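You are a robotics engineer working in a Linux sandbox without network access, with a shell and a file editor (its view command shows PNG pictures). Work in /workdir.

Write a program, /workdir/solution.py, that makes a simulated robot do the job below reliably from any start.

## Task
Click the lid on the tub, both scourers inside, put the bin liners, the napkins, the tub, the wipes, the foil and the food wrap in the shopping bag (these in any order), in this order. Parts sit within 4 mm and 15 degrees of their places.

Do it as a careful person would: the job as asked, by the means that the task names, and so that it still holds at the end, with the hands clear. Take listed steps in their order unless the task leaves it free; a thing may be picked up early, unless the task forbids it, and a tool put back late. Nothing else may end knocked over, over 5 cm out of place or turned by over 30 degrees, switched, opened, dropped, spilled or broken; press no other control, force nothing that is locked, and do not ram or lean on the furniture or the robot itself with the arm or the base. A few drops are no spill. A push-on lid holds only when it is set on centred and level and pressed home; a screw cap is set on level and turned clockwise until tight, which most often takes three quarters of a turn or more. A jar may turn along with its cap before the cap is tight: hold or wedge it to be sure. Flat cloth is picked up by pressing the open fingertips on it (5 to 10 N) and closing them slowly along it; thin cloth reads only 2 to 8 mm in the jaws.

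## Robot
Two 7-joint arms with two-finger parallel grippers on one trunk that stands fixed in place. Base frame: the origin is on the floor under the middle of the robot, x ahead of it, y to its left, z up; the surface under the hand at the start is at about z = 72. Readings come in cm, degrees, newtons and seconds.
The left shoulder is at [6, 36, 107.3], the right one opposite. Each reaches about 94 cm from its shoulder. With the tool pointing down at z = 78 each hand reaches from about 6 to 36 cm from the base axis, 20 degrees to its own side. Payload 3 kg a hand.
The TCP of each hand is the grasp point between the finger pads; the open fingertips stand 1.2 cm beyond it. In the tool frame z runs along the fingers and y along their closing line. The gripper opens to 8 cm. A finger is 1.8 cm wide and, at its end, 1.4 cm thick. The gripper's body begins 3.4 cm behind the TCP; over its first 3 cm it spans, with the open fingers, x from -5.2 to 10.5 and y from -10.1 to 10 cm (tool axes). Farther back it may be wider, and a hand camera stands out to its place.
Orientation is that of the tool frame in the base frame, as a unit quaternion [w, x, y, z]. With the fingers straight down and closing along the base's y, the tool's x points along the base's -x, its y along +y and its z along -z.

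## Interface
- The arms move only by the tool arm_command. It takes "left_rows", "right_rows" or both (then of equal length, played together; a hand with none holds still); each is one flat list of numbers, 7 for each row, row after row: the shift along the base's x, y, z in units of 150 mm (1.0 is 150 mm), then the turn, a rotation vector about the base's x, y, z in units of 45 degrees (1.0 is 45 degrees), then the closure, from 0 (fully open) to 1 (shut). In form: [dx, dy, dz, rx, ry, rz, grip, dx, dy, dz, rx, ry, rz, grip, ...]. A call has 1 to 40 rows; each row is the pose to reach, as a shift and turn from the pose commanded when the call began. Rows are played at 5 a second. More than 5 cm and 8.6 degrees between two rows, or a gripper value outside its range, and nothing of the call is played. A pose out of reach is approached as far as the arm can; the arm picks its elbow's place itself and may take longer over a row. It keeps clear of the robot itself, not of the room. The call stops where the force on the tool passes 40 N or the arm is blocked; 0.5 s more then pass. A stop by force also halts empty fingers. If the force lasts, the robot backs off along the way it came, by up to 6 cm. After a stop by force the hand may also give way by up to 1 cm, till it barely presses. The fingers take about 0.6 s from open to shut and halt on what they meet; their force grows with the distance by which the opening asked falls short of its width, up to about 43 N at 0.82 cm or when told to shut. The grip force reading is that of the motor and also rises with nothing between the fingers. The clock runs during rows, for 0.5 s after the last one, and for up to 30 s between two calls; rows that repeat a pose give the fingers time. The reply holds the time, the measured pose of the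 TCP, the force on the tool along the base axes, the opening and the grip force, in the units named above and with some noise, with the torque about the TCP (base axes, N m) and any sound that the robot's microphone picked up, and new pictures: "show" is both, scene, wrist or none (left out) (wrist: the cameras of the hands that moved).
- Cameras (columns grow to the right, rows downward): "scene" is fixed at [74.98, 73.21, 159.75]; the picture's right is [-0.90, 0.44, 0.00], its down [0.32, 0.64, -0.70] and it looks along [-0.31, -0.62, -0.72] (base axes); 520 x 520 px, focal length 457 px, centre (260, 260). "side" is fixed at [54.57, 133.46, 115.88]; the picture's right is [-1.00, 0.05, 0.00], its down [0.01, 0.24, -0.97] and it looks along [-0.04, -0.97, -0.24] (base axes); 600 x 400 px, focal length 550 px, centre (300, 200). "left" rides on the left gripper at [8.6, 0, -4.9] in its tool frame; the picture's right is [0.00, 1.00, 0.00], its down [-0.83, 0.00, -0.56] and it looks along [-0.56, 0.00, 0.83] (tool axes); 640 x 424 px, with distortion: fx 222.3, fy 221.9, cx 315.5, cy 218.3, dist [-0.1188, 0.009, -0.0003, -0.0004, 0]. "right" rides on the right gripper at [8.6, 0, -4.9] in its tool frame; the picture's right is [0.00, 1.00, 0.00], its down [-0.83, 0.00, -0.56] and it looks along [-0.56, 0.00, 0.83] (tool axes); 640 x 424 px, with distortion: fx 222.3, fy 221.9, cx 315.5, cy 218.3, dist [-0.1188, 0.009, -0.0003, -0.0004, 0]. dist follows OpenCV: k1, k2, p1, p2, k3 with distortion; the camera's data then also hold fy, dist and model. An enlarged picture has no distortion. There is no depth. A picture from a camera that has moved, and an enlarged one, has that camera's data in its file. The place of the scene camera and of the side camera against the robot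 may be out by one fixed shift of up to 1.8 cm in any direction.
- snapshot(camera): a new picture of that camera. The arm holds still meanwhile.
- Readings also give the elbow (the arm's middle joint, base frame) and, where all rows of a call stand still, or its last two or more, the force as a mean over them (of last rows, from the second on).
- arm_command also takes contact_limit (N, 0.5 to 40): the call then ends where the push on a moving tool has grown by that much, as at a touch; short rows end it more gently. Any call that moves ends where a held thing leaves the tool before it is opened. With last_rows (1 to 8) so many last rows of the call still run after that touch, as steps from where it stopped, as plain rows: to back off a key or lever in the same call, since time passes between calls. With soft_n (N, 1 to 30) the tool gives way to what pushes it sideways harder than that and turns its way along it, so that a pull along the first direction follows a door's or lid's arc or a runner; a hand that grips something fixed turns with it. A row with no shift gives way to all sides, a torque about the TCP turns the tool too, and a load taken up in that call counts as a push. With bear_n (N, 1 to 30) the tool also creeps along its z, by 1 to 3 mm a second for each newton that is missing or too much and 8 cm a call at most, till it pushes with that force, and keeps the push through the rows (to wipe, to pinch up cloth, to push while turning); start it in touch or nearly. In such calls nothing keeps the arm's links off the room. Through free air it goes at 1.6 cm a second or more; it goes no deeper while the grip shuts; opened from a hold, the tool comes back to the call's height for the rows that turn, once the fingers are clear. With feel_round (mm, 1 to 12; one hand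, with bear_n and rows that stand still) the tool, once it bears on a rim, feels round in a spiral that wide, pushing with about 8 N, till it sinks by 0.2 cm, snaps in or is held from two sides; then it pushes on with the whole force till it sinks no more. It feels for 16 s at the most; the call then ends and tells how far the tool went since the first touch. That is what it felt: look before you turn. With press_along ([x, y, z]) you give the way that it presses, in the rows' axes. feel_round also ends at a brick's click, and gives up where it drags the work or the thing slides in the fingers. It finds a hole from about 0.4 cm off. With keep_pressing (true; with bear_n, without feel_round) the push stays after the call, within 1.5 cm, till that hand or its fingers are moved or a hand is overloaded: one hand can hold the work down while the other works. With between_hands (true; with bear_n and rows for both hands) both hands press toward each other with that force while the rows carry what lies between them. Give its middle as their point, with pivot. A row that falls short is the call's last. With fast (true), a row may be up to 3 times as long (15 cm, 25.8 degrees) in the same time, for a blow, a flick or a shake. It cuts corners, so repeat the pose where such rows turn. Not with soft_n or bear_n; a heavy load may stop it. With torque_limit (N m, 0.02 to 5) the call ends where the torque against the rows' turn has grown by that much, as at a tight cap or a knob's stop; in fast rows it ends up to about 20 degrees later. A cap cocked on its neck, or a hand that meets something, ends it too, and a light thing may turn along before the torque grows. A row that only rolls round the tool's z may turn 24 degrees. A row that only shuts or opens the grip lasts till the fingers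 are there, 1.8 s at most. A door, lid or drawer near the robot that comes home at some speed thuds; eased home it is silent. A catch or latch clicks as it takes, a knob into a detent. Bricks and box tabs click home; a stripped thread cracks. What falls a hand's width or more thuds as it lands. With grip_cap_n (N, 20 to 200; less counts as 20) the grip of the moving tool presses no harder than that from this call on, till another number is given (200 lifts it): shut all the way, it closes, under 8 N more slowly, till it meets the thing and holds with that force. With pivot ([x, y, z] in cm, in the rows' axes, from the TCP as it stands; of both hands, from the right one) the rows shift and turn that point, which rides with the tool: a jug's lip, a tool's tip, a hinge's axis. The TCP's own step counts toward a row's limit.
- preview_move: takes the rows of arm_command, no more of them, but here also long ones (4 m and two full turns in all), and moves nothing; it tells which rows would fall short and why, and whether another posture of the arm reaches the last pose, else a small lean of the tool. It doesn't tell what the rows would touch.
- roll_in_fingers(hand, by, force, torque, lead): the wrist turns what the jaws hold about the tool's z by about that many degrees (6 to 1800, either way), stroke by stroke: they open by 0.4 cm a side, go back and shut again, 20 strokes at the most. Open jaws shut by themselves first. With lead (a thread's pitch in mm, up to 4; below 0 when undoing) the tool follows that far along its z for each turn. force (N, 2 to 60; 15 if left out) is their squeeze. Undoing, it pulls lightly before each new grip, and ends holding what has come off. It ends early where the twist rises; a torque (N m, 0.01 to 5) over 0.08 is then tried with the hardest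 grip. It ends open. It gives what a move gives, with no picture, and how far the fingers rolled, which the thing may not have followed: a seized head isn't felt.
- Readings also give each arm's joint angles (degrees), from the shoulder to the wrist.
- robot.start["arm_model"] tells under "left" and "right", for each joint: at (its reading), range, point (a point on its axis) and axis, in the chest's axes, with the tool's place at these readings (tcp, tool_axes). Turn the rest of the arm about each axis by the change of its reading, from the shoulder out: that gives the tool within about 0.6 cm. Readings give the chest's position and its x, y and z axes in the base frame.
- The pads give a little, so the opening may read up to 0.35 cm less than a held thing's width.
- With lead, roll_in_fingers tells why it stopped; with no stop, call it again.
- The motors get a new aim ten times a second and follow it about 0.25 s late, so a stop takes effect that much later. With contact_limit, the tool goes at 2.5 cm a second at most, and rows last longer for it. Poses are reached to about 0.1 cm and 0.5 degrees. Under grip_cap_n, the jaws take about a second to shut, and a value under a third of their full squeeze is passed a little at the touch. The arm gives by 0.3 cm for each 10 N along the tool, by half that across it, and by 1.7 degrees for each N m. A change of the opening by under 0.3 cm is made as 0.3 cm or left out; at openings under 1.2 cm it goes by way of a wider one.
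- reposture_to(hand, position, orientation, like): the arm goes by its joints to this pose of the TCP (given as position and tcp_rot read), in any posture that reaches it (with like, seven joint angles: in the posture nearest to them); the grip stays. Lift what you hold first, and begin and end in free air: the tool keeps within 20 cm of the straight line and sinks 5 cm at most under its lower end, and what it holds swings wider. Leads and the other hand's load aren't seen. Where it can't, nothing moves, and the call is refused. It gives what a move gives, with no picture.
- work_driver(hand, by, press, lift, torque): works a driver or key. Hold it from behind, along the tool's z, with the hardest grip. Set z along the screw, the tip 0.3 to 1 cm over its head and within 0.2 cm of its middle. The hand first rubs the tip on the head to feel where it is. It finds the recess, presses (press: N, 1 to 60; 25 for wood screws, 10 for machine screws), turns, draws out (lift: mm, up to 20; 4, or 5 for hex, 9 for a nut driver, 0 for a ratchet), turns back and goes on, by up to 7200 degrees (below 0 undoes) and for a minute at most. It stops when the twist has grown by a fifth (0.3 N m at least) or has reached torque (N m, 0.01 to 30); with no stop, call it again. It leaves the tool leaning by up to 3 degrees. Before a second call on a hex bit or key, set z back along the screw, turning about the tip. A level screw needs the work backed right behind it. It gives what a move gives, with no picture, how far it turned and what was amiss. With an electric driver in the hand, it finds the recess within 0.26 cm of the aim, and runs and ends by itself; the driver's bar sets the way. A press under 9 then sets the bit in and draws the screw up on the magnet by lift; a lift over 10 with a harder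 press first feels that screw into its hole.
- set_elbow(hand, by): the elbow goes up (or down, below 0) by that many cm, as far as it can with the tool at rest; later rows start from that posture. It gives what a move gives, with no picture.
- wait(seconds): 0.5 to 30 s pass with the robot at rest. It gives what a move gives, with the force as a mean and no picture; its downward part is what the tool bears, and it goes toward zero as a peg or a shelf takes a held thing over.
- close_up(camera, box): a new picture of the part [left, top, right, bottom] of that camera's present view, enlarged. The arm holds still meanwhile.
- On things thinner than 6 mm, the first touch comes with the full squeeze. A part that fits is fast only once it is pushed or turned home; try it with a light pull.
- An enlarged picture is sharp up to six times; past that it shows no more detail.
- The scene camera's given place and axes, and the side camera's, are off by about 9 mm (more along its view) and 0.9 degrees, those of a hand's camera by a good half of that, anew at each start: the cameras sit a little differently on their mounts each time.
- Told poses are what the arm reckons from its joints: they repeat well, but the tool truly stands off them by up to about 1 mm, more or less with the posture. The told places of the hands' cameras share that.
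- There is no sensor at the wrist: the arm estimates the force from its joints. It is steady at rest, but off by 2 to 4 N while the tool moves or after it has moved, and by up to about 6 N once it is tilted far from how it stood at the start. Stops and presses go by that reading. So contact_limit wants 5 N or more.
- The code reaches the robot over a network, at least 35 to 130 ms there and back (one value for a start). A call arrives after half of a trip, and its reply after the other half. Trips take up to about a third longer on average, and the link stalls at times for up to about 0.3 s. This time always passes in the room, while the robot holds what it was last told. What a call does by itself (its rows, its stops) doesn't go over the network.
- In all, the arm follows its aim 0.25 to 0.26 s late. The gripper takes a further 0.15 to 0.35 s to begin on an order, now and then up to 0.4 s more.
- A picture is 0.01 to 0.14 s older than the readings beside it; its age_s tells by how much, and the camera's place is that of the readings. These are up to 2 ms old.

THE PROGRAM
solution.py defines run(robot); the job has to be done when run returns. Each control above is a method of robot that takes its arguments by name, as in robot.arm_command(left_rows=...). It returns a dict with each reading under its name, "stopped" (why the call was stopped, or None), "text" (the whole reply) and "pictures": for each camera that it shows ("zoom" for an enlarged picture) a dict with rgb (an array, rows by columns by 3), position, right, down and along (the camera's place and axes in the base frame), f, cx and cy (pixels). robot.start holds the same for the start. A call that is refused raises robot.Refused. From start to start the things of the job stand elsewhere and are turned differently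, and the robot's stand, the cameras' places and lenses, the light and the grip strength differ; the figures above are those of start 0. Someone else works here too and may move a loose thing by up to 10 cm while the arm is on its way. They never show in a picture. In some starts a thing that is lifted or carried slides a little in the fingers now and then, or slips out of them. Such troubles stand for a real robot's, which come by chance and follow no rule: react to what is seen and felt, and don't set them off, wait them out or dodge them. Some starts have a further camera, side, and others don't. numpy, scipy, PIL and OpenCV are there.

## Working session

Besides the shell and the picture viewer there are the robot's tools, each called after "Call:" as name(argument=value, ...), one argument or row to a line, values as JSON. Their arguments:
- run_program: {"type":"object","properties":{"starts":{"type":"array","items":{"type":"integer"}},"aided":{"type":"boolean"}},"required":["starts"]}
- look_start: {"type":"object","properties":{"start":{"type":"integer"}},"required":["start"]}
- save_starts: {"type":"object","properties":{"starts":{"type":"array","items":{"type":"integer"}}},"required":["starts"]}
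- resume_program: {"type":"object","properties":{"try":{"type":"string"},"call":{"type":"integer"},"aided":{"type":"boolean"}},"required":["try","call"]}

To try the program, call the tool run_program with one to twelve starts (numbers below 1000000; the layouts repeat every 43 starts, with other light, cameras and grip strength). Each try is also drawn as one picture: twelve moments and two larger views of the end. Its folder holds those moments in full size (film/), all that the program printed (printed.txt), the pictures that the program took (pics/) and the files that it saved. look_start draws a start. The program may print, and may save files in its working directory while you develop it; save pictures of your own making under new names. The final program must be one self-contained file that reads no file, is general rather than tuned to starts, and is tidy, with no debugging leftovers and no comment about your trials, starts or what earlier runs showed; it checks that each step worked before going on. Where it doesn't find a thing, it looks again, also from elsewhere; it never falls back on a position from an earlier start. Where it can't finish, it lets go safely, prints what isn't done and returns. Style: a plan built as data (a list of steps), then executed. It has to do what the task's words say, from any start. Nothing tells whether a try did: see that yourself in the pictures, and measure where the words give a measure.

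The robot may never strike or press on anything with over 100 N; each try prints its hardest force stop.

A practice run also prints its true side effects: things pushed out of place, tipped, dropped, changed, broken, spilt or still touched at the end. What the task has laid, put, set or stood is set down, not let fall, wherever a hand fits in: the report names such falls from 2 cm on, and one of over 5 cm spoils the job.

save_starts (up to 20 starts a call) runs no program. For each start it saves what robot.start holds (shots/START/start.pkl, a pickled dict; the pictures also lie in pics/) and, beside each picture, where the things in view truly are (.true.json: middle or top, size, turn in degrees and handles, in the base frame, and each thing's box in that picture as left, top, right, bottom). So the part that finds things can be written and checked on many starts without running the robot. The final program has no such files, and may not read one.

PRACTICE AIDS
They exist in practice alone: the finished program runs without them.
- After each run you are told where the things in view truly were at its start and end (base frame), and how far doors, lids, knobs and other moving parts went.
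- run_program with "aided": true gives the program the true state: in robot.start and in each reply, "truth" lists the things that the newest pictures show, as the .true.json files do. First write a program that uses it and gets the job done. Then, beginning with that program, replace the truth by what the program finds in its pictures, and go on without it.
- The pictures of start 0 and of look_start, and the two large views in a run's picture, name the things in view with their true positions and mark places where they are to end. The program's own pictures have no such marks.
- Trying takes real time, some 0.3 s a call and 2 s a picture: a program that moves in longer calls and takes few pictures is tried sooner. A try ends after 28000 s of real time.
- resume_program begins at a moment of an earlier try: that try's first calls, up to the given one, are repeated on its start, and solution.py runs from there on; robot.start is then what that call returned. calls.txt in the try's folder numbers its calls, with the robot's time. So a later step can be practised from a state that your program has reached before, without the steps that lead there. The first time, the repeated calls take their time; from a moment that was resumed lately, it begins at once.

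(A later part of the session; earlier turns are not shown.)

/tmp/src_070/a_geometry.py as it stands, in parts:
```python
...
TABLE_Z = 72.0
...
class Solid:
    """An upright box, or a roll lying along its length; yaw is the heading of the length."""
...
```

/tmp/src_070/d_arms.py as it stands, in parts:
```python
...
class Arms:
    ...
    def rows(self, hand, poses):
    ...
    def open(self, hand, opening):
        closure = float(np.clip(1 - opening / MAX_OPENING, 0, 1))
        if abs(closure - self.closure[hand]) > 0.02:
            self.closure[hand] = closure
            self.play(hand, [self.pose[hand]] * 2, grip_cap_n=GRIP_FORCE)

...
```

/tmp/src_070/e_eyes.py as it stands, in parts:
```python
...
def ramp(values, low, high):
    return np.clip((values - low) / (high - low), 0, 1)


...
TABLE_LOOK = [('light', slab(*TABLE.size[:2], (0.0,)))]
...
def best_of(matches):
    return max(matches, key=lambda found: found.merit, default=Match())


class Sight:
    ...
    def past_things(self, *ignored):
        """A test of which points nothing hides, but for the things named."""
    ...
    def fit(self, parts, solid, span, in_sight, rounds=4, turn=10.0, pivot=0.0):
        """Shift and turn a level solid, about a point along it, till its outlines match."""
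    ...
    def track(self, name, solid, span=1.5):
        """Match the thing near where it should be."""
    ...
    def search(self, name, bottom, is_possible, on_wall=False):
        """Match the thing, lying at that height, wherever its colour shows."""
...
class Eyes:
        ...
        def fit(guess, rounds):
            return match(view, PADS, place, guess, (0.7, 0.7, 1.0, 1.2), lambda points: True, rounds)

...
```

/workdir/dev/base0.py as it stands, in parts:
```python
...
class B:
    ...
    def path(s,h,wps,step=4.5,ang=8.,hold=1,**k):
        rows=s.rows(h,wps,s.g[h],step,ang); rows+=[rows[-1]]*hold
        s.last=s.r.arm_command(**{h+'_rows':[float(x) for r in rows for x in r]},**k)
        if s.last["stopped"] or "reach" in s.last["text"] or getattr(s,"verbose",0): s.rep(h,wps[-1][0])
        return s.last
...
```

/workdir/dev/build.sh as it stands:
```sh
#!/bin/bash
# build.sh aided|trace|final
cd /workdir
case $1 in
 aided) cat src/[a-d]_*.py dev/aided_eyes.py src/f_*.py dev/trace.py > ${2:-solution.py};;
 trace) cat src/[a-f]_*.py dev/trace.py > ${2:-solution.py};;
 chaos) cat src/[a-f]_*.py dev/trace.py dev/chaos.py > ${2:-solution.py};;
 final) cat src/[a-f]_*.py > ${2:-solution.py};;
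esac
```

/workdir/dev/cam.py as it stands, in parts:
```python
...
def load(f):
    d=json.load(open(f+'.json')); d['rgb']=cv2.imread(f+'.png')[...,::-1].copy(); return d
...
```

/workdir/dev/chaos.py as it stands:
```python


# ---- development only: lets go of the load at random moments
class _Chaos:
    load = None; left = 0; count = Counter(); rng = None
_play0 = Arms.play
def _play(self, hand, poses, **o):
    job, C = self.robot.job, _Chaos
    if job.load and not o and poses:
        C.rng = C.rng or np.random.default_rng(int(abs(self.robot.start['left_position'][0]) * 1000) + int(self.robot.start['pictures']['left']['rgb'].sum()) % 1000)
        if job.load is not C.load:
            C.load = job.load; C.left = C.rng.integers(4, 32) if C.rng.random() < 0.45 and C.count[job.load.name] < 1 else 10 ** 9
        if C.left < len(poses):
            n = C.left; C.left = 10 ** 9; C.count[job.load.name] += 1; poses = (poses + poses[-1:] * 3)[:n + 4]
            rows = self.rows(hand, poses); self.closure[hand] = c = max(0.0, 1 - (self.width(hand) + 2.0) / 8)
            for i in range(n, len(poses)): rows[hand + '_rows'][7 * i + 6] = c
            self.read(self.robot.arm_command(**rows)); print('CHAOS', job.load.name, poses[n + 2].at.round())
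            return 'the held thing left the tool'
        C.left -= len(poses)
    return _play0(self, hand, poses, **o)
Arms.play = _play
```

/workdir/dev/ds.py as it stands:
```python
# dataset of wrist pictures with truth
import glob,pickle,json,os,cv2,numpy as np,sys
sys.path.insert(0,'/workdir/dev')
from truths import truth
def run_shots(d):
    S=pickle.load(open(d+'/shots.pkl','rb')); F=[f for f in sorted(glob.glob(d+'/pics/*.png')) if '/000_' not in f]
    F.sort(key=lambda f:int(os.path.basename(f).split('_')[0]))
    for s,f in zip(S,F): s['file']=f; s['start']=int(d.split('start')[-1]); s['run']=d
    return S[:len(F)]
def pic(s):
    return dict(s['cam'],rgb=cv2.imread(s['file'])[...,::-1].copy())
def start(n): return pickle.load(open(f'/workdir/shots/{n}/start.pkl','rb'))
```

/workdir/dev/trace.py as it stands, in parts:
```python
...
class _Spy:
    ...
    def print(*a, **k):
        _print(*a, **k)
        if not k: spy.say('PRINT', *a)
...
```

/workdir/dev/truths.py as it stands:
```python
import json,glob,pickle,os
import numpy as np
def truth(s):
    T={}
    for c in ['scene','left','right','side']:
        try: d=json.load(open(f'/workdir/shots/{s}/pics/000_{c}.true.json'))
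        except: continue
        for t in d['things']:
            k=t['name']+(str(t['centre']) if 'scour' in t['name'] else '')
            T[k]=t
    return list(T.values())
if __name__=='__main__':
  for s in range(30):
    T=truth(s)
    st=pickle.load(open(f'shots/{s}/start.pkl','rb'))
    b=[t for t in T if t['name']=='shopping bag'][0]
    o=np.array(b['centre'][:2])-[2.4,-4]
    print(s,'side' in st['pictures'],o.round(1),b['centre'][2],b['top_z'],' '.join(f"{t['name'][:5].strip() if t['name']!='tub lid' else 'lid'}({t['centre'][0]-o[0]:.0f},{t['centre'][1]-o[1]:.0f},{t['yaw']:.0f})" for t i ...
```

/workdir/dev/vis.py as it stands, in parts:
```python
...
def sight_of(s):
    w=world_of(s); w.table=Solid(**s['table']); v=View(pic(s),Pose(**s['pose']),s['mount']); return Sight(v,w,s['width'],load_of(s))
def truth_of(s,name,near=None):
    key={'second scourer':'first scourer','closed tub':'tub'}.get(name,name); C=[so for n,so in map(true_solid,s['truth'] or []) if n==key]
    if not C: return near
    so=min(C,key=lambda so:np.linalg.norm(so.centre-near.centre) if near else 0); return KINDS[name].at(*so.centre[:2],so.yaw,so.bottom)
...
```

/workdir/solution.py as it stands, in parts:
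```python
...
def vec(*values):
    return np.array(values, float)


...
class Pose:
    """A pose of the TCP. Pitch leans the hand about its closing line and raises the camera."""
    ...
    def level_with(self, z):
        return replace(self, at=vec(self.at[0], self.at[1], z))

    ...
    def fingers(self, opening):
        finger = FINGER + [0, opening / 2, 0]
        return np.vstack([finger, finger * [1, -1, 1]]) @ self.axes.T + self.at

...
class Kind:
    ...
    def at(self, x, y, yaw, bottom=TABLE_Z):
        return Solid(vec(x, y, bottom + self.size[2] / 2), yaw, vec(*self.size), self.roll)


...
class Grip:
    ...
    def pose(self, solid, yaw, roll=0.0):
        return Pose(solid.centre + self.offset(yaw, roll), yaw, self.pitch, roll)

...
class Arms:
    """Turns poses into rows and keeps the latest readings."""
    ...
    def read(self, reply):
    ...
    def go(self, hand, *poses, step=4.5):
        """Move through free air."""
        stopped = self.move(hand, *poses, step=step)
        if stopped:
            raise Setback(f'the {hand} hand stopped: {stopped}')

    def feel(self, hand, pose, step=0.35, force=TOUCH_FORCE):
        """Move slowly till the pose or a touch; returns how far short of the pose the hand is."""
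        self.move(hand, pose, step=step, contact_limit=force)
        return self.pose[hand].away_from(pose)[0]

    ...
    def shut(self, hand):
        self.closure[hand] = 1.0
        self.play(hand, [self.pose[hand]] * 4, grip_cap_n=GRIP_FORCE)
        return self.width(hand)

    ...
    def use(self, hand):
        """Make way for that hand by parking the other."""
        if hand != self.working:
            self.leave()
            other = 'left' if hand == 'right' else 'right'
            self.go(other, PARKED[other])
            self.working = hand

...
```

View /workdir/runs/072_start90123/film.png

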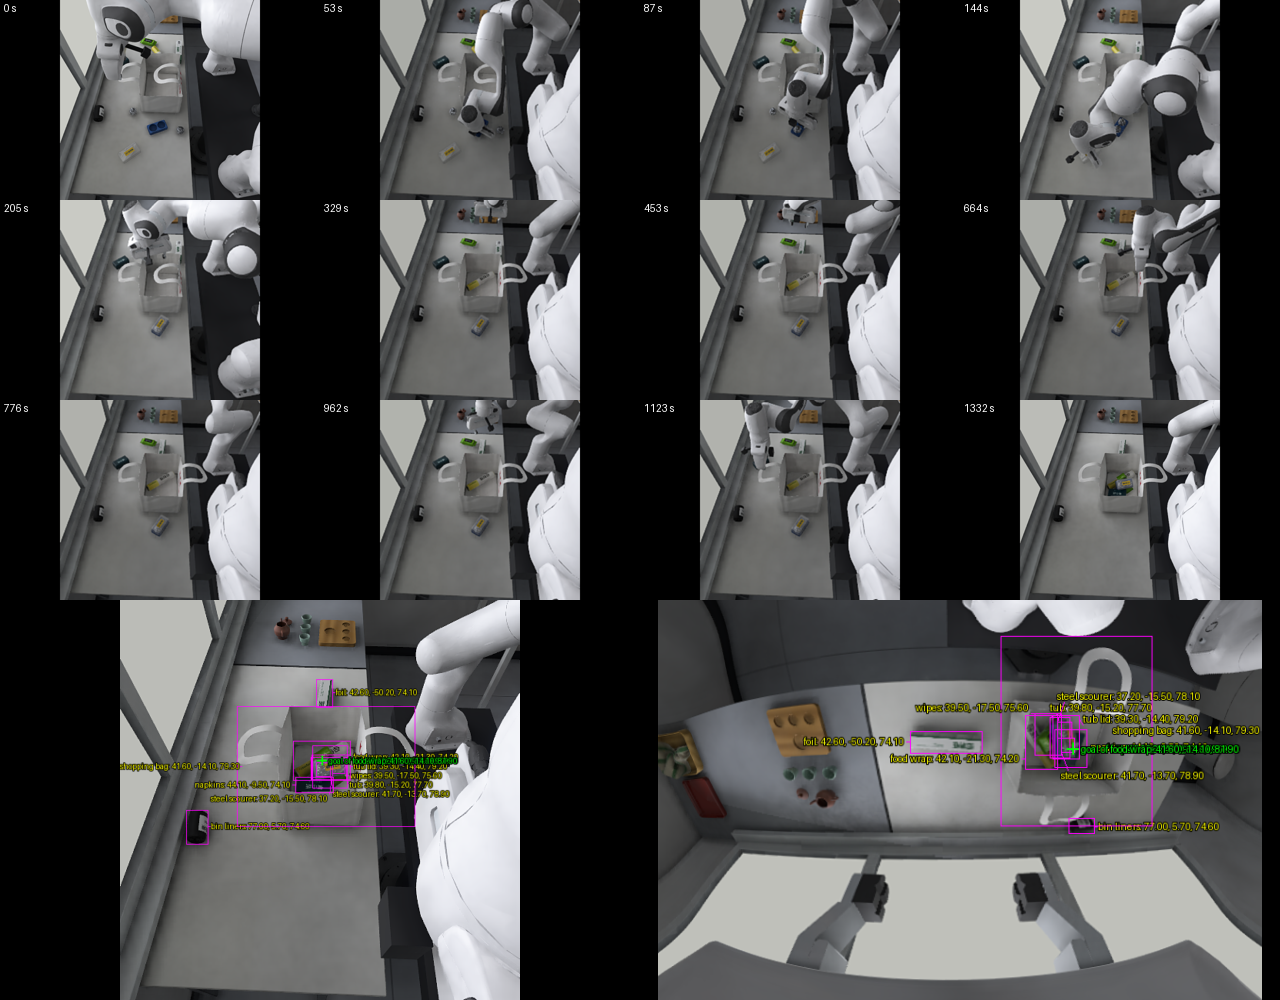

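```bash
cd /workdir; dev/build.sh trace
```

```text
(no output)
```

Call:
run_program(
  starts=[34567,90123,12345,38],
  aided=true,
)

```text
start 34567: the program ran to its end; ended at 500 s after 357 calls; force stops 0; side effects: none; picture: runs/073_start34567/film.png
truly, at the start (base frame, cm): tub middle [43.1, 12.1, 73.0], turned 23.0 degrees; steel scourer middle [57.8, 3.0, 73.7], turned 45.0 degrees; steel scourer middle [30.3, 13.7, 73.7], turned -59.0 degrees; tub lid middle [56.5, 27.0, 73.4], turned 38.0 degrees; bin liners middle [77.0, 5.7, 74.6], turned -172.0 degrees; shopping bag middle [42.4, -14.0, 79.2]; napkins middle [71.2, -36.4, 74.1], turned 43.0 degrees; wipes middle [53.4, -60.5, 73.6], turned 73.0 degrees; foil middle [29.8, -49.8, 74.1], turned -93.0 degrees; food wrap middle [43.1, -44.5, 74.1], turned -146.0 degrees
truly, at the end (base frame, cm): tub middle [44.0, -15.2, 81.0], turned -141.0 degrees; steel scourer middle [45.9, -14.0, 82.2], turned -152.0 degrees; steel scourer middle [42.1, -17.0, 81.9], turned 97.0 degrees; tub lid middle [44.0, -15.4, 82.8], turned -141.0 degrees; bin liners middle [77.0, 5.7, 74.6], turned -172.0 degrees; shopping bag middle [41.7, -13.9, 79.3]; napkins middle [45.7, -10.8, 78.3]; wipes middle [42.5, -18.9, 77.8]; foil middle [41.7, -12.3, 74.1], turned -137.0 degrees; food wrap middle [43.0, -20.0, 74.2], turned -51.0 degrees
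Setback: no hand can get at the bin liners
Setback: no hand can get at the bin liners
Setback: no hand can get at the bin liners
Setback: no hand can get at the bin liners
Setback: no hand can get at the bin liners
Not done: bag the bin liners
end 499.9

start 90123: the program ran to its end; ended at 560 s after 393 calls; force stops 0; side effects: none; picture: runs/073_start90123/film.png
truly, at the start (base frame, cm): tub middle [43.1, 12.1, 73.0], turned 23.0 degrees; steel scourer middle [57.8, 2.9, 73.7], turned 45.0 degrees; steel scourer middle [30.3, 13.7, 73.7], turned -59.0 degrees; tub lid middle [56.5, 27.0, 73.4], turned 38.0 degrees; bin liners middle [77.0, 5.7, 74.6], turned -172.0 degrees; shopping bag middle [42.4, -14.0, 79.2]; napkins middle [71.2, -36.4, 74.1], turned 43.0 degrees; wipes middle [53.4, -60.5, 73.6], turned 73.0 degrees; foil middle [29.8, -49.8, 74.1], turned -93.0 degrees; food wrap middle [43.0, -44.5, 74.1], turned -146.0 degrees
truly, at the end (base frame, cm): tub middle [43.7, -15.1, 81.1], turned -142.0 degrees; steel scourer middle [45.5, -13.8, 82.2], turned -153.0 degrees; steel scourer middle [41.7, -16.8, 82.0], turned 95.0 degrees; tub lid middle [43.7, -15.2, 82.9], turned -141.0 degrees; bin liners middle [76.4, 17.0, 74.6], turned -177.0 degrees; shopping bag middle [41.7, -14.0, 79.3]; napkins middle [44.9, -10.8, 78.3]; wipes middle [42.4, -18.9, 77.9]; foil middle [41.5, -12.7, 74.1], turned 42.0 degrees; food wrap middle [42.4, -20.8, 74.2], turned -51.0 degrees
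Setback: the tub slipped out
Setback: no hand can get at the bin liners
Setback: no hand can get at the bin liners
Setback: no hand can get at the bin liners
Setback: no hand can get at the bin liners
Setback: no hand can get at the bin liners
Not done: bag the bin liners
end 560.0

start 12345: the program ran to its end; ended at 451 s after 349 calls; force stops 0; side effects: none; picture: runs/073_start12345/film.png
truly, at the start (base frame, cm): tub middle [55.8, 50.6, 73.0], turned -84.0 degrees; steel scourer middle [49.6, 40.9, 73.7], turned 81.0 degrees; steel scourer middle [62.9, 31.6, 73.7], turned 46.0 degrees; tub lid middle [75.4, 38.5, 73.4], turned 140.0 degrees; bin liners middle [89.0, 30.6, 74.6], turned -171.0 degrees; shopping bag middle [62.4, 6.0, 79.2]; napkins middle [70.4, -21.5, 74.1], turned -71.0 degrees; wipes middle [81.6, -22.3, 73.6], turned 168.0 degrees; foil middle [51.3, -33.9, 74.1], turned -91.0 degrees; food wrap middle [57.8, -30.5, 74.1], turned 1.0 degrees
truly, at the end (base frame, cm): tub middle [64.0, 5.6, 81.1], turned 45.0 degrees; steel scourer middle [65.6, 7.1, 82.4], turned 126.0 degrees; steel scourer middle [62.2, 3.7, 81.9], turned -173.0 degrees; tub lid middle [64.0, 5.4, 82.9], turned -135.0 degrees; bin liners middle [59.8, 13.6, 74.6], turned -46.0 degrees; shopping bag middle [61.9, 5.9, 79.3]; napkins middle [66.2, 8.8, 78.3]; wipes middle [62.5, 2.4, 77.8]; foil middle [60.9, 8.1, 74.1], turned -137.0 degrees; food wrap middle [61.8, 0.4, 74.2], turned 128.0 degrees
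Done.
end 450.9

start 38: the program ran to its end; ended at 577 s after 409 calls; force stops 0; side effects: none; picture: runs/073_start38/film.png
truly, at the start (base frame, cm): tub middle [43.1, 12.1, 73.0], turned 23.0 degrees; steel scourer middle [57.8, 3.0, 73.7], turned 45.0 degrees; steel scourer middle [30.3, 13.7, 73.7], turned -59.0 degrees; tub lid middle [56.5, 27.0, 73.4], turned 38.0 degrees; bin liners middle [77.0, 5.7, 74.6], turned -172.0 degrees; shopping bag middle [42.4, -14.0, 79.2]; napkins middle [71.2, -36.4, 74.1], turned 43.0 degrees; wipes middle [53.4, -60.5, 73.6], turned 73.0 degrees; foil middle [29.8, -49.8, 74.1], turned -93.0 degrees; food wrap middle [43.1, -44.5, 74.1], turned -146.0 degrees
truly, at the end (base frame, cm): tub middle [43.6, -14.6, 81.0], turned -141.0 degrees; steel scourer middle [45.5, -13.4, 82.2], turned -152.0 degrees; steel scourer middle [41.7, -16.4, 81.9], turned 133.0 degrees; tub lid middle [43.6, -14.8, 82.8], turned -141.0 degrees; bin liners middle [38.4, -6.1, 74.6], turned -46.0 degrees; shopping bag middle [41.7, -13.9, 79.3]; napkins middle [45.4, -10.5, 78.3]; wipes middle [42.5, -18.8, 77.8]; foil middle [41.4, -12.7, 74.1], turned 42.0 degrees; food wrap middle [42.5, -20.9, 74.2], turned -51.0 degrees
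Setback: no hand can get at the bin liners
Done.
end 577.3
```

```bash
cd /workdir; for r in 34567 90123 38; do echo "== $r"; grep -m3 "table (" runs/073_start$r/log.txt | cut -c1-200; awk '/put_in_bag \[.bin liners/{p=1} /put_in_bag \[.foil/{p=0} p' runs/073_start$r/log.txt | grep -v "^#[0-9]* t=[0-9.]* [lr] " | cut -c1-230 | head -32; done
```

```text
== 34567
#0 t=0 seen 1.2s table (51.4,-13.9,0) d1.16   
#207 t=282.3 ===== put_in_bag ['bin liners']
#207 t=282.3 transfer 0.2s bin liners None
#207 t=282.3 free_spots 4.8s bin liners ['left', 'right'] 80
#207 t=282.3 transfer 0.6s bin liners None
#207 t=282.3 shove 0.9s bin liners None None
#207 t=282.3 transfer 0.7s bin liners None
#207 t=282.3 PRINT Setback: no hand can get at the bin liners
#207 t=282.3 ===== recover []
#209 t=292.2 seen 1.2s bin line (78.2,5.6,85) d0.62 e1.25!!   
#209 t=292.2 ===== put_in_bag ['bin liners']
#209 t=292.2 transfer 0.2s bin liners None
#209 t=292.2 free_spots 3.9s bin liners ['left', 'right'] 80
#209 t=292.2 transfer 0.6s bin liners None
#209 t=292.2 shove 0.3s bin liners None None
#209 t=292.2 transfer 0.7s bin liners None
#209 t=292.2 PRINT Setback: no hand can get at the bin liners
#209 t=292.2 ===== recover []
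#210 t=292.2 seen 1.3s bin line (78.2,5.6,85) d0.62 e1.25!!; @food wr (43.1,-20.2,39) d0.23 e0.12   
#210 t=292.2 ===== put_in_bag ['bin liners']
#210 t=292.2 transfer 0.2s bin liners None
#210 t=292.2 free_spots 3.8s bin liners ['left', 'right'] 80
#210 t=292.2 transfer 0.6s bin liners None
#210 t=292.2 shove 0.3s bin liners None None
#210 t=292.2 transfer 0.6s bin liners None
#210 t=292.2 PRINT Setback: no hand can get at the bin liners
#210 t=292.2 ===== recover []
#211 t=292.2 seen 1.3s bin line (78.2,5.6,85) d0.62 e1.25!!   
#211 t=292.2 ===== put_in_bag ['bin liners']
#211 t=292.2 transfer 0.2s bin liners None
#211 t=292.2 free_spots 3.9s bin liners ['left', 'right'] 80
#211 t=292.2 transfer 0.6s bin liners None
#211 t=292.2 shove 0.3s bin liners None None
== 90123
#0 t=0 seen 1.2s table (51.4,-14.0,0) d1.11   
#217 t=296.9 ===== put_in_bag ['bin liners']
#217 t=296.9 transfer 0.2s bin liners None
#217 t=296.9 free_spots 4.8s bin liners ['left', 'right'] 80
#217 t=296.9 transfer 0.6s bin liners None
#217 t=296.9 shove 1.0s bin liners None None
#217 t=296.9 transfer 0.7s bin liners None
#217 t=296.9 PRINT Setback: no hand can get at the bin liners
#217 t=296.9 ===== recover []
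#219 t=306.7 seen 1.3s napkins (71.0,-36.7,41) d0.43 e0.38; bin line (53.0,45.3,169) d0.89 e46.30!!; @food wr (42.4,-21.3,38) d0.24 e0.52; bag (41.6,-14.2,-0) d0.30 e0.63   
#219 t=306.7 ===== put_in_bag ['bin liners']
#221 t=306.7 preview left hand would fall short: row 6, 7, 8, 9 (row 6: the arm would meet the other arm; short by 9.5 cm and 10.0 degrees; another posture of the arm reaches the last pose)
#223 t=314.4 transfer 3.3s bin liners left c2.4 [53.  45.3 75.2] y-11 p0 r0 o7.8 0.0 step[0. 0.]
#225 t=317.2 seen 1.2s bin line LOST   
#226 t=317.2 viewpoint 0.0s left [57.1 45.3 97.1] y0 p0 r0
#228 t=319.8 seen 1.9s bin line (76.1,6.3,97) d0.71 e1.04   
#228 t=319.8 transfer 0.2s bin liners None
#228 t=319.8 transfer 0.2s bin liners None
#228 t=319.8 free_spots 3.1s bin liners ['left', 'right'] 80
#228 t=319.8 transfer 0.7s bin liners None
#229 t=319.8 preview left hand would fall short: row 1, 2, 3, 4 (row 1: joint 1 at its end (1 is at the shoulder); short by 3.2 cm and 1.0 degrees; another posture of the arm reaches the last pose)
#231 t=334.2 REPOSTURE left [18.3, -19.8, -3.6, 123.8, -1.5, 75.5, 15.2] None
#232 t=334.2 shove 3.0s bin liners left c0.1 [76.9 -0.4 76.4] y7 p-15 r0 o0.5 None step[0. 0.] [-1.4 11.4  0. ]
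#240 t=355.8 seen 0.8s bin line (76.0,17.0,93) d0.25 e0.36   
#240 t=355.8 transfer 0.2s bin liners None
#240 t=355.8 free_spots 1.1s bin liners ['left', 'right'] 80
#240 t=355.8 transfer 0.7s bin liners None
#240 t=355.8 shove 2.4s bin liners None None
#240 t=355.8 transfer 0.6s bin liners None
#240 t=355.8 PRINT Setback: no hand can get at the bin liners
#240 t=355.8 ===== recover []
#242 t=363.9 seen 1.9s bin line (78.4,17.4,94) d0.26 e2.06!!   
#242 t=363.9 ===== put_in_bag ['bin liners']
== 38
#0 t=0 seen 1.3s table (52.1,-14.2,-0) d0.47   
#218 t=305.3 ===== put_in_bag ['bin liners']
#218 t=305.3 transfer 0.2s bin liners None
#218 t=305.3 free_spots 4.1s bin liners ['left', 'right'] 80
#218 t=305.3 transfer 0.6s bin liners None
#218 t=305.3 shove 1.5s bin liners None None
#218 t=305.3 transfer 0.6s bin liners None
#218 t=305.3 PRINT Setback: no hand can get at the bin liners
#218 t=305.3 ===== recover []
#220 t=315.2 seen 1.4s napkins (71.0,-36.5,42) d0.39 e0.21; bin line (76.4,5.0,103) d0.61 e0.88; @food wr (42.1,-21.2,39) d0.25 e0.54; bag (41.3,-14.1,0) d0.30 e0.36   
#220 t=315.2 ===== put_in_bag ['bin liners']
#220 t=315.2 transfer 0.2s bin liners None
#220 t=315.2 free_spots 4.7s bin liners ['left', 'right'] 80
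#220 t=315.2 transfer 0.7s bin liners None
#221 t=315.2 shove 4.8s bin liners left c0.6 [77.9 -1.6 76.4] y13 p-15 r0 o0.5 None step[0. 0.] [-1.9  8.3  0. ]
#230 t=352.2 seen 0.9s bin line (75.5,12.8,99) d0.24 e0.30   
#232 t=352.2 transfer 2.8s bin liners left c4.4 [75.3 12.8 75.2] y-81 p0 r20 o6.0 0.0 step[-1.2 -0.2]
#235 t=361.7 seen 1.3s    
#237 t=361.7 transfer 0.2s bin liners left c4.1 [75.3 12.8 75.2] y-81 p0 r20 o6.0 0.0 step[-1.2 -0.2]
#239 t=365.4 seen 1.7s bin line (75.6,12.9,100) d0.17 e0.19   
#241 t=365.4 transfer 0.2s bin liners left c4.3 [75.4 12.8 75.2] y-80 p0 r20 o5.9 0.0 step[-1.2 -0.2]
#249 t=378.8 placement 0.1s bin liners left c1.6 [38.7 -6.3 75.5] y-136 p0 r-20 o5.9 0.0 step[ 0.4 -1.2]
#252 t=383.7 seen 0.2s @food wr (42.1,-21.2,39) d0.25 e0.48   
#253 t=383.7 placement 0.1s bin liners left c1.4 [38.7 -6.3 75.5] y-136 p0 r-20 o5.9 0.0 step[ 0.4 -1.2]
#261 t=396.6 seen 0.2s @food wr (42.1,-21.0,39) d0.25 e0.36; @bin lin (38.5,-6.1,43) d0.23 e0.12   
#262 t=396.6 viewpoint 0.0s left [ 39.7 -15.1 112.1] y-150 p0 r0
#264 t=398.6 seen 0.3s napkins (71.1,-36.4,42) d0.39 e0.13; @food wr (42.4,-20.8,38) d0.25 e0.03; bag (41.6,-14.0,-0) d0.30 e0.62  droop [] 
```

```bash
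cd /workdir; export OMP_NUM_THREADS=1; cat dev/shots.py; ls runs/072_start90123/pics | wc -l; python3 - <<'E'
import cv2,numpy as np,glob,sys
sys.path.insert(0,'dev')
from ds import *
S=[s for s in run_shots('/workdir/runs/073_start38') if s['n'] in(230,239)]
L=[cv2.imread(s['file']) for s in S]
F=sorted(glob.glob('runs/072_start90123/pics/*right.png'),key=lambda f:int(f.split('/')[-1].split('_')[0]))
import json
P=[(f,json.load(open(f[:-4]+'.json'))) for f in F]
C=[(f,j) for f,j in P if np.hypot(j['position'][0]-42.6,j['position'][1]+50.2)<14 and j['position'][2]<100]
print([(f.split('/')[-1],np.round(j['position'])) for f,j in C])
L+=[cv2.imread(C[-1][0]),cv2.imread(C[-4][0])]
L=[(255*(x/255)**.7).astype(np.uint8) for x in L]
cv2.imwrite('/tmp/a.png',np.vstack([np.hstack(L[:2]),np.hstack(L[2:4])]))
E
```

```text
NOVIS=1
exec(open('/workdir/dev/vis.py').read())
import sys
d=sys.argv[1]; L=[]
for k in sys.argv[2:]:
    s=shot(d,k); im=pic(s)['rgb'][...,::-1].copy(); im=(np.clip(im/np.percentile(im,99),0,1)**.8*255).astype(np.uint8); cv2.putText(im,k,(3,14),0,.5,(0,255,255),1); L.append(im)
while len(L)%2: L.append(L[0]*0)
cv2.imwrite('/tmp/a.png',np.vstack([np.hstack(L[i:i+2]) for i in range(0,len(L),2)]))
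500
[('204_right.png', array([ 39., -39.,  89.])), ('211_right.png', array([ 39., -39.,  85.])), ('250_right.png', array([ 38., -42.,  87.])), ('559_right.png', array([ 43., -58.,  87.]))]
```

View /tmp/a.png

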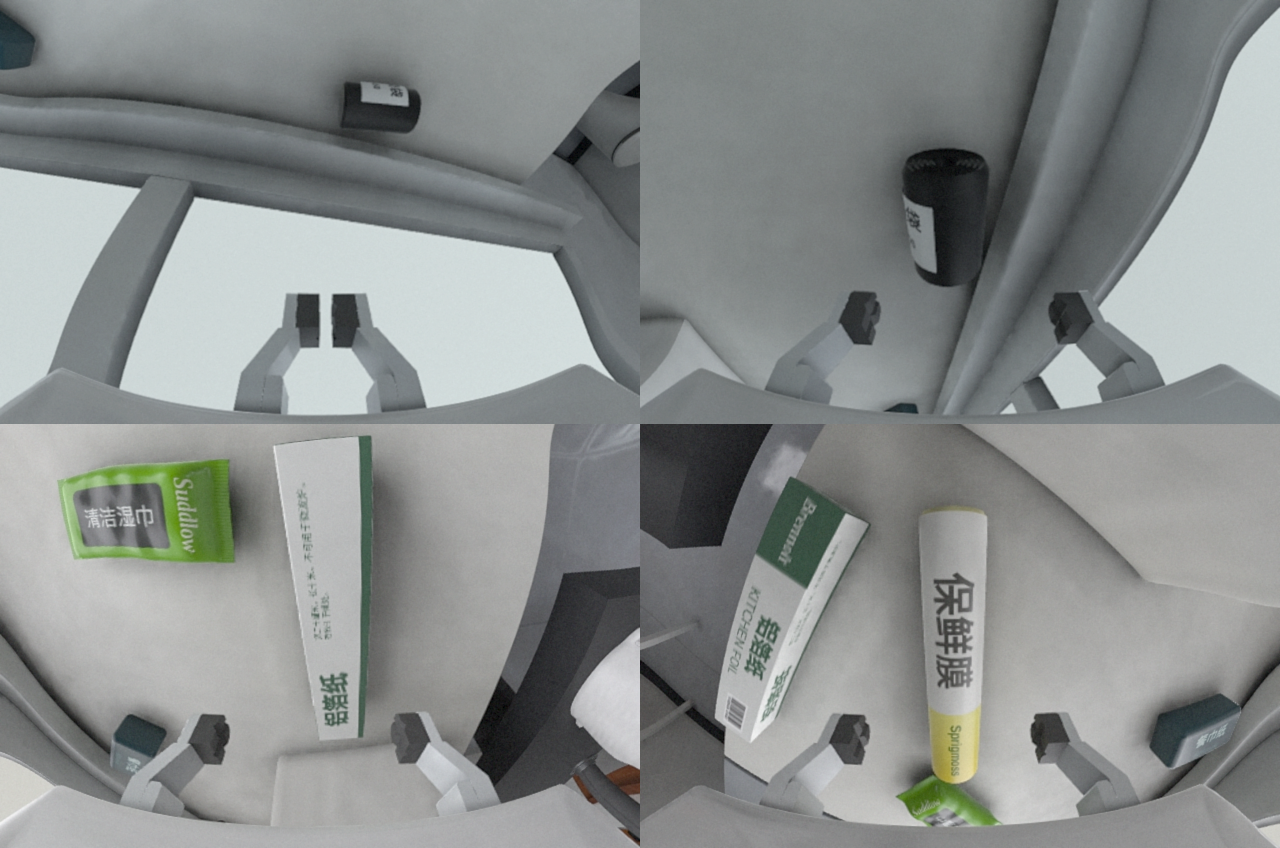

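```bash
cd /workdir; export OMP_NUM_THREADS=1; cat src/[a-f]_*.py > solution.py; cat >> solution.py <<'E'

def run(robot):
    a = Arms(robot); h = 'left'
    a.use(h); a.go(h, Pose(vec(70, 25, 100), 0.0, -20.0)); a.shut(h)
    for x in (78.0, 79.0, 79.5, 80.0, 80.5, 81.0, 82.0, 83.0, 84.0, 85.0):
        p = Pose(vec(x, 25, 79.5), 0.0, -20.0); a.go(h, p, step=2.0)
        a.feel(h, p.level_with(73.0), step=0.15, force=6)
        f = a.pose[h].fingers(0.0); f = f[np.argsort(f[:, 2])]
        lo = f[0]; hi = f[f[:, 0].argmax()]
        print(x, a.pose[h].at.round(2), 'low corner', lo[[0, 2]].round(2), 'far corner', hi[[0, 2]].round(2), a.reply[h + '_contact_force'], a.reply['stopped'] and 'touch')
        a.go(h, p, step=1.0)
    a.go(h, Pose(vec(70, 25, 100), 0.0, -20.0))
E
cat > /tmp/tab.py <<'E'
NOVIS=1
exec(open('/workdir/dev/vis.py').read())
R=[]
for d in sorted(glob.glob('/workdir/runs/06[389]_start*')+glob.glob('/workdir/runs/07[03]_start*')):
    S=run_shots(d); b=[t['centre'] for s in S for t in s['truth'] or [] if t['name']=='shopping bag'][0]
    t=[s['table'] for s in S if s.get('table')][0]; R.append([t['centre'][0]-b[0],t['centre'][1]-b[1],t['yaw'],t['doubt']])
R=np.array(R); print(len(R),R.mean(0),R.std(0),R.min(0),R.max(0))
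E
python3 /tmp/tab.py
```

```text
42 [10.07 -0.22 -0.07  0.74] [0.47 0.4  0.37 0.29] [ 8.83 -1.77 -0.91  0.46] [10.91  0.39  0.94  1.78]
```

Call:
run_program(
  starts=[38],
  aided=true,
)

```text
start 38: the program crashed; ended at 92 s after 34 calls; force stops 1, the hardest at 40 N; side effects: none; picture: runs/074_start38/film.png
truly, at the start (base frame, cm): tub middle [43.1, 12.1, 73.0], turned 23.0 degrees; steel scourer middle [57.8, 3.0, 73.7], turned 45.0 degrees; steel scourer middle [30.3, 13.7, 73.7], turned -59.0 degrees; tub lid middle [56.5, 27.0, 73.4], turned 38.0 degrees; bin liners middle [77.0, 5.7, 74.6], turned -172.0 degrees; shopping bag middle [42.4, -14.0, 79.2]; napkins middle [71.2, -36.4, 74.1], turned 43.0 degrees; wipes middle [53.4, -60.5, 73.6], turned 73.0 degrees; foil middle [29.8, -49.8, 74.1], turned -93.0 degrees; food wrap middle [43.1, -44.5, 74.1], turned -146.0 degrees
truly, at the end (base frame, cm): tub middle [43.1, 12.1, 73.0], turned 23.0 degrees; steel scourer middle [57.8, 3.0, 73.7], turned 45.0 degrees; steel scourer middle [30.3, 13.7, 73.7], turned -59.0 degrees; tub lid middle [56.5, 27.0, 73.4], turned 38.0 degrees; bin liners middle [77.0, 5.7, 74.6], turned -172.0 degrees; shopping bag middle [42.4, -14.0, 79.2]; napkins middle [71.2, -36.4, 74.1], turned 43.0 degrees; wipes middle [53.4, -60.5, 73.6], turned 73.0 degrees; foil middle [29.8, -49.8, 74.1], turned -93.0 degrees; food wrap middle [43.1, -44.5, 74.1], turned -146.0 degrees
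78.0 [78.01 25.01 73.48] low corner [77.57 72.04] far corner [79.27 72.66] [-1.0, -0.6, 3.0] touch
79.0 [78.97 25.02 73.49] low corner [78.54 72.05] far corner [80.24 72.68] [-0.3, 0.1, 2.0] touch
79.5 [79.5  25.06 73.47] low corner [79.07 72.03] far corner [80.77 72.65] [0.0, -0.5, 1.6] touch
80.0 [80.02 25.02 76.98] low corner [79.58 75.54] far corner [81.28 76.16] [-2.1, -0.2, 3.1] touch
80.5 [80.47 25.03 77.15] low corner [80.03 75.71] far corner [81.73 76.32] [-0.5, 0.4, 3.2] touch
81.0 [81.   25.03 77.35] low corner [80.57 75.91] far corner [82.26 76.52] [-1.5, -0.3, 3.6] touch
82.0 [82.02 24.98 77.5 ] low corner [81.59 76.06] far corner [83.28 76.68] [-2.5, 0.8, 2.0] touch
83.0 [83.02 24.98 77.48] low corner [82.59 76.04] far corner [84.28 76.67] [-1.4, 0.8, 3.2] touch
84.0 [84.03 25.01 77.46] low corner [83.58 76.02] far corner [85.28 76.62] [-2.4, -1.2, 3.9] touch
Traceback (most recent call last):
  File "solution.py", line 1967, in run
    p = Pose(vec(x, 25, 79.5), 0.0, -20.0); a.go(h, p, step=2.0)
                                            ~~~~^^^^^^^^^^^^^^^^
  File "solution.py", line 895, in go
    raise Setback(f'the {hand} hand stopped: {stopped}')
<run_path>.Setback: the left hand stopped: stopped in row 1 (left hand): the force on the tool passed its limit at 40 N (the readings are from after the stop); the commanded pose is now the measured one
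```

```bash
cd /workdir; export OMP_NUM_THREADS=1; dev/build.sh trace; python3 dev/vis.py bin:073_90123:242 bin:073_34567:209 bin:073_90123:219 bin:073_90123:228; grep -h "bin line" runs/073_start34567/log.txt runs/073_start90123/log.txt | sed 's/.*\(#[0-9]*\).*\(bin line[^;]*\).*/\1 \2/' | grep "(\|LOST" | head -20
```

```text
bin:073_90123:242 merit 0.65 seen 1.00 doubt 0.25 [0.52 1.03] off [-0.36  0.03  0.  ] true [76.4 17.  74.6] -87.0 belief [76.04 17.05 74.6 ]
bin:073_34567:209 merit 0.65 seen 1.00 doubt 0.62 [0.55 0.93] off [ 0.8  -0.03  0.  ] true [77.   5.7 74.6] -82.0 belief [77.35  5.46 74.6 ]
bin:073_90123:219 merit 0.70 seen 1.00 doubt 0.62 [0.61 0.93] off [ 0.12 -0.81  0.  ] true [77.   5.7 74.6] -82.0 belief [76.8   4.97 74.6 ]
bin:073_90123:228 merit 0.68 seen 1.00 doubt 0.71 [0.56 0.94] off [-0.77  0.43  0.  ] true [77.   5.7 74.6] -82.0 belief [53.   45.29 74.6 ]
#13 bin line (76.8,5.3,101) d0.83 e0.42   
#207 bin line (77.4,5.5,103) d0.62 e0.43
#209 bin line (78.2,5.6,85) d0.62 e1.25!!   
#210 bin line (78.2,5.6,85) d0.62 e1.25!!
#211 bin line (78.2,5.6,85) d0.62 e1.25!!   
#212 bin line (78.2,5.6,85) d0.62 e1.25!!   
#213 bin line (78.3,5.6,84) d0.63 e1.35!!   
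#247 bin line (78.3,5.7,84) d0.63 e1.29!!  droop [] 
#283 bin line (78.1,5.6,86) d0.61 e1.15!!  droop [] 
#319 bin line (77.5,5.4,90) d0.60 e0.60
#356 bin line (77.9,5.5,88) d0.60 e0.89  droop [] 
#10 bin line (76.1,5.1,96) d0.62 e1.05   
#72 bin line (76.4,5.2,97) d0.62 e0.83   
#80 bin line (76.5,5.2,98) d0.62 e0.71
#217 bin line (76.8,5.0,100) d0.62 e0.76
#219 bin line (53.0,45.3,169) d0.89 e46.30!!
#225 bin line LOST   
#228 bin line (76.1,6.3,97) d0.71 e1.04   
#240 bin line (76.0,17.0,93) d0.25 e0.36   
#242 bin line (78.4,17.4,94) d0.26 e2.06!!   
```

View /tmp/a.png

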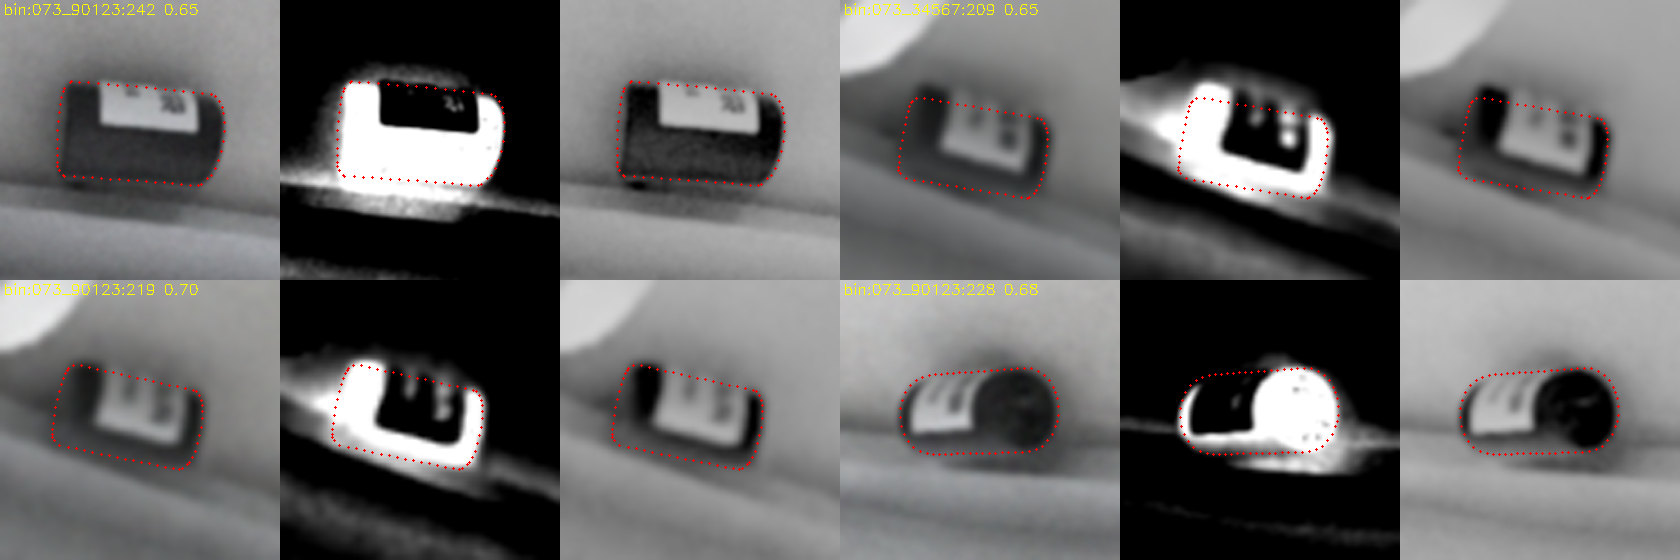

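```bash
cd /workdir; export OMP_NUM_THREADS=1; cat > /tmp/blk.py <<'E'
NOVIS=1
exec(open('/workdir/dev/vis.py').read())
part=int(sys.argv[1]); N='bin liners'
def sat(v): return 1-ramp(v.hsv[...,1],.15,.3)
def local(v,k):
    return cv2.blur(cv2.dilate(cv2.blur(v.light,(5,5)),np.ones((k,k))),(k,k))
V={'cur':lambda v:ramp(-v.light,.5,1.3)*sat(v),'.7-1.5':lambda v:ramp(-v.light,.7,1.5)*sat(v),'.9-1.7':lambda v:ramp(-v.light,.9,1.7)*sat(v),'.6-2':lambda v:ramp(-v.light,.6,2.0)*sat(v),'1.1-1.7':lambda v:ramp(-v.light,1.1,1.7)*sat(v)}
R=[]
ds=sorted(glob.glob('/workdir/runs/06[389]_start*')+glob.glob('/workdir/runs/07[03]_start*'))
for d in ds[part::2]:
    sill=int(d.split('start')[1])%43==38; C=[]
    for s in run_shots(d):
        if not s.get('table') or not s['bag'] or (s['load'] and s['load'][0]==N) or not any(t['name']==N for t in s['truth'] or []): continue
        so=truth_of(s,N); 
        if np.linalg.norm(np.array(s['cam']['position'])-so.centre)<62: C.append(s)
    inb=lambda s:N in s['packed']
    T=[s for s in C if not inb(s)]; B=[s for s in C if inb(s)]
    for s in (T[::max(1,len(T)//(14 if sill else 4))]+B[:2]):
        S=sight_of(s); so=truth_of(s,N); m=S.track(N,so)
        if m.seen<.8: continue
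        row=[]
        for k,f in V.items():
            S.view.cues['black']=f(S.view).astype(np.float32); m=S.track(N,so)
            e=m if inb(s) else best_of([m,S.search(N,TABLE_Z,lambda x:np.linalg.norm(x.centre-so.centre)<12)])
            row.append((e.merit,np.linalg.norm((e.solid.centre-so.centre)[:2]),e.solid.doubt))
        R.append(('bag' if inb(s) else 'sill' if sill else 'table',row))
pickle.dump((list(V),R),open(f'/tmp/blk{part}.pkl','wb'))
E
python3 /tmp/blk.py 0 & python3 /tmp/blk.py 1; wait; cat > /tmp/blks.py <<'E'
import pickle,numpy as np
V,R=pickle.load(open('/tmp/blk0.pkl','rb')); R+=pickle.load(open('/tmp/blk1.pkl','rb'))[1]
for g in('table','sill','bag'):
    A=np.array([r for k,r in R if k==g]); print(g,len(A))
    for i,v in enumerate(V):
        m,e,d=A[:,i].T; ok=m>.58
        print(f'  {v:8} merit med {np.median(m):.2f} p5 {np.percentile(m,5):.2f} sure {ok.mean():.2f} | err med {np.median(e[ok]):.2f} p95 {np.percentile(e[ok],95):.2f} max {e[ok].max():.2f} | bad {(e[ok]>.5+d[ok]).sum()}')
E
python3 /tmp/blks.py
```

```text
table 110
  cur      merit med 0.81 p5 0.66 sure 1.00 | err med 0.23 p95 1.05 max 2.40 | bad 7
  .7-1.5   merit med 0.78 p5 0.63 sure 0.99 | err med 0.22 p95 1.06 max 1.73 | bad 7
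  .9-1.7   merit med 0.71 p5 0.56 sure 0.91 | err med 0.23 p95 0.84 max 1.69 | bad 3
  .6-2     merit med 0.73 p5 0.58 sure 0.95 | err med 0.21 p95 0.80 max 1.56 | bad 3
  1.1-1.7  merit med 0.66 p5 0.52 sure 0.83 | err med 0.24 p95 0.94 max 1.74 | bad 4
sill 9
  cur      merit med 0.69 p5 0.62 sure 1.00 | err med 0.48 p95 1.14 max 1.23 | bad 1
  .7-1.5   merit med 0.71 p5 0.66 sure 1.00 | err med 0.49 p95 1.05 max 1.11 | bad 0
  .9-1.7   merit med 0.65 p5 0.60 sure 1.00 | err med 0.36 p95 1.37 max 1.46 | bad 0
  .6-2     merit med 0.66 p5 0.58 sure 0.89 | err med 0.42 p95 0.95 max 1.07 | bad 0
  1.1-1.7  merit med 0.62 p5 0.57 sure 0.78 | err med 0.34 p95 0.52 max 0.53 | bad 0
bag 80
  cur      merit med 0.86 p5 0.79 sure 0.97 | err med 0.19 p95 0.51 max 0.63 | bad 0
  .7-1.5   merit med 0.85 p5 0.75 sure 0.97 | err med 0.20 p95 0.52 max 0.66 | bad 0
  .9-1.7   merit med 0.81 p5 0.67 sure 0.97 | err med 0.20 p95 0.56 max 0.60 | bad 0
  .6-2     merit med 0.79 p5 0.69 sure 0.97 | err med 0.19 p95 0.48 max 0.60 | bad 0
  1.1-1.7  merit med 0.78 p5 0.62 sure 0.97 | err med 0.20 p95 0.53 max 0.70 | bad 0
```

```bash
cd /workdir; export OMP_NUM_THREADS=1; cat > /tmp/tab2.py <<'E'
NOVIS=1
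exec(open('/workdir/dev/vis.py').read())
part=int(sys.argv[1]); R=[]
for d in sorted(glob.glob('/workdir/runs/06[389]_start*')+glob.glob('/workdir/runs/07[03]_start*'))[part::2]:
    S=run_shots(d); b=[t['centre'] for s in S for t in s['truth'] or [] if t['name']=='shopping bag'][0]; true=vec(b[0]+10.1,b[1],72)
    t0=Solid(**[s['table'] for s in S if s.get('table')][0]); rows=[(*(t0.centre-true)[:2],t0.yaw,t0.doubt,1,1)]
    for s in [s for s in S if s.get('table') and s['bag']][:7]:
        G=sight_of(s); m=G.fit(TABLE_LOOK,t0,1.5,G.past_things(),turn=2.0)
        rows.append((*(m.solid.centre-true)[:2],m.solid.yaw,m.solid.doubt,m.merit,m.seen))
    R.append(rows)
pickle.dump(R,open(f'/tmp/tab{part}.pkl','wb'))
E
python3 /tmp/tab2.py 0 & python3 /tmp/tab2.py 1; wait; python3 - <<'E'
import pickle,numpy as np
np.set_printoptions(precision=2,suppress=True,linewidth=200)
R=np.array(pickle.load(open('/tmp/tab0.pkl','rb'))+pickle.load(open('/tmp/tab1.pkl','rb')))
print('first',R[:,0,:3].mean(0),R[:,0,:3].std(0))
for k in range(1,8): print(k,R[:,k,:3].mean(0),R[:,k,:3].std(0),np.median(R[:,k,3:],0))
B=np.array([min([r for r in rows if r[4]>.58],key=lambda r:r[3]) for rows in R]); print('least doubt',B[:,:3].mean(0),B[:,:3].std(0),np.abs(B[:,:3]).max(0))
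B=np.array([np.median([r for r in rows if r[4]>.58],axis=0) for rows in R]); print('median',B[:,:3].mean(0),B[:,:3].std(0),np.abs(B[:,:3]).max(0))
E
```

```text
first [-0.03 -0.22 -0.07] [0.47 0.4  0.37]
1 [ 0.24 -0.08 -0.04] [0.32 0.23 0.23] [0.62 0.97 0.92]
2 [ 0.11 -0.24 -0.17] [0.31 0.4  0.31] [0.63 0.93 0.92]
3 [ 0.15 -0.21 -0.16] [0.38 0.34 0.57] [2.3  0.8  0.47]
4 [ 0.27 -0.43 -0.15] [0.54 0.4  0.42] [7.22 0.73 0.33]
5 [ 0.14 -0.33 -0.05] [0.64 0.48 0.37] [24.85  0.61  0.2 ]
6 [ 0.34 -0.32  0.02] [0.64 0.39 0.47] [11.36  0.68  0.23]
7 [ 0.53 -0.3  -0.11] [0.63 0.37 0.54] [10.59  0.68  0.25]
least doubt [ 0.12 -0.21 -0.13] [0.33 0.29 0.29] [0.81 0.88 0.79]
median [ 0.18 -0.28 -0.11] [0.32 0.27 0.27] [0.86 0.98 0.81]
```

```bash
cd /workdir; python3 - <<'E'
import cv2,numpy as np,glob,json
F=sorted([f for f in glob.glob('runs/072_start12345/pics/*.png') if '/000_' not in f],key=lambda f:int(f.split('/')[-1].split('_')[0]))
P=[(f,json.load(open(f[:-4]+'.json'))) for f in F]
C=[(f,j) for f,j in P if np.hypot(j['position'][0]-62,j['position'][1]-6)<16 and j['position'][2]>110][-8:]
L=[]
for f,j in C:
    x=cv2.imread(f); d=np.array([62,6,76])-j['position']; a=np.array([j['right'],j['down'],j['along']])@d; c=a[:2]/a[2]*222+[315,218]
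    x=cv2.resize(cv2.getRectSubPix(x,(200,200),tuple(c)),(320,320),interpolation=cv2.INTER_CUBIC); x=(255*(x/x.max())**.7).astype(np.uint8)
    cv2.putText(x,f.split('/')[-1],(3,14),0,.5,(0,255,255),1); L.append(x)
cv2.imwrite('/tmp/a.png',np.vstack([np.hstack(L[:4]),np.hstack(L[4:8])]))
E
```

```text
(no output)
```

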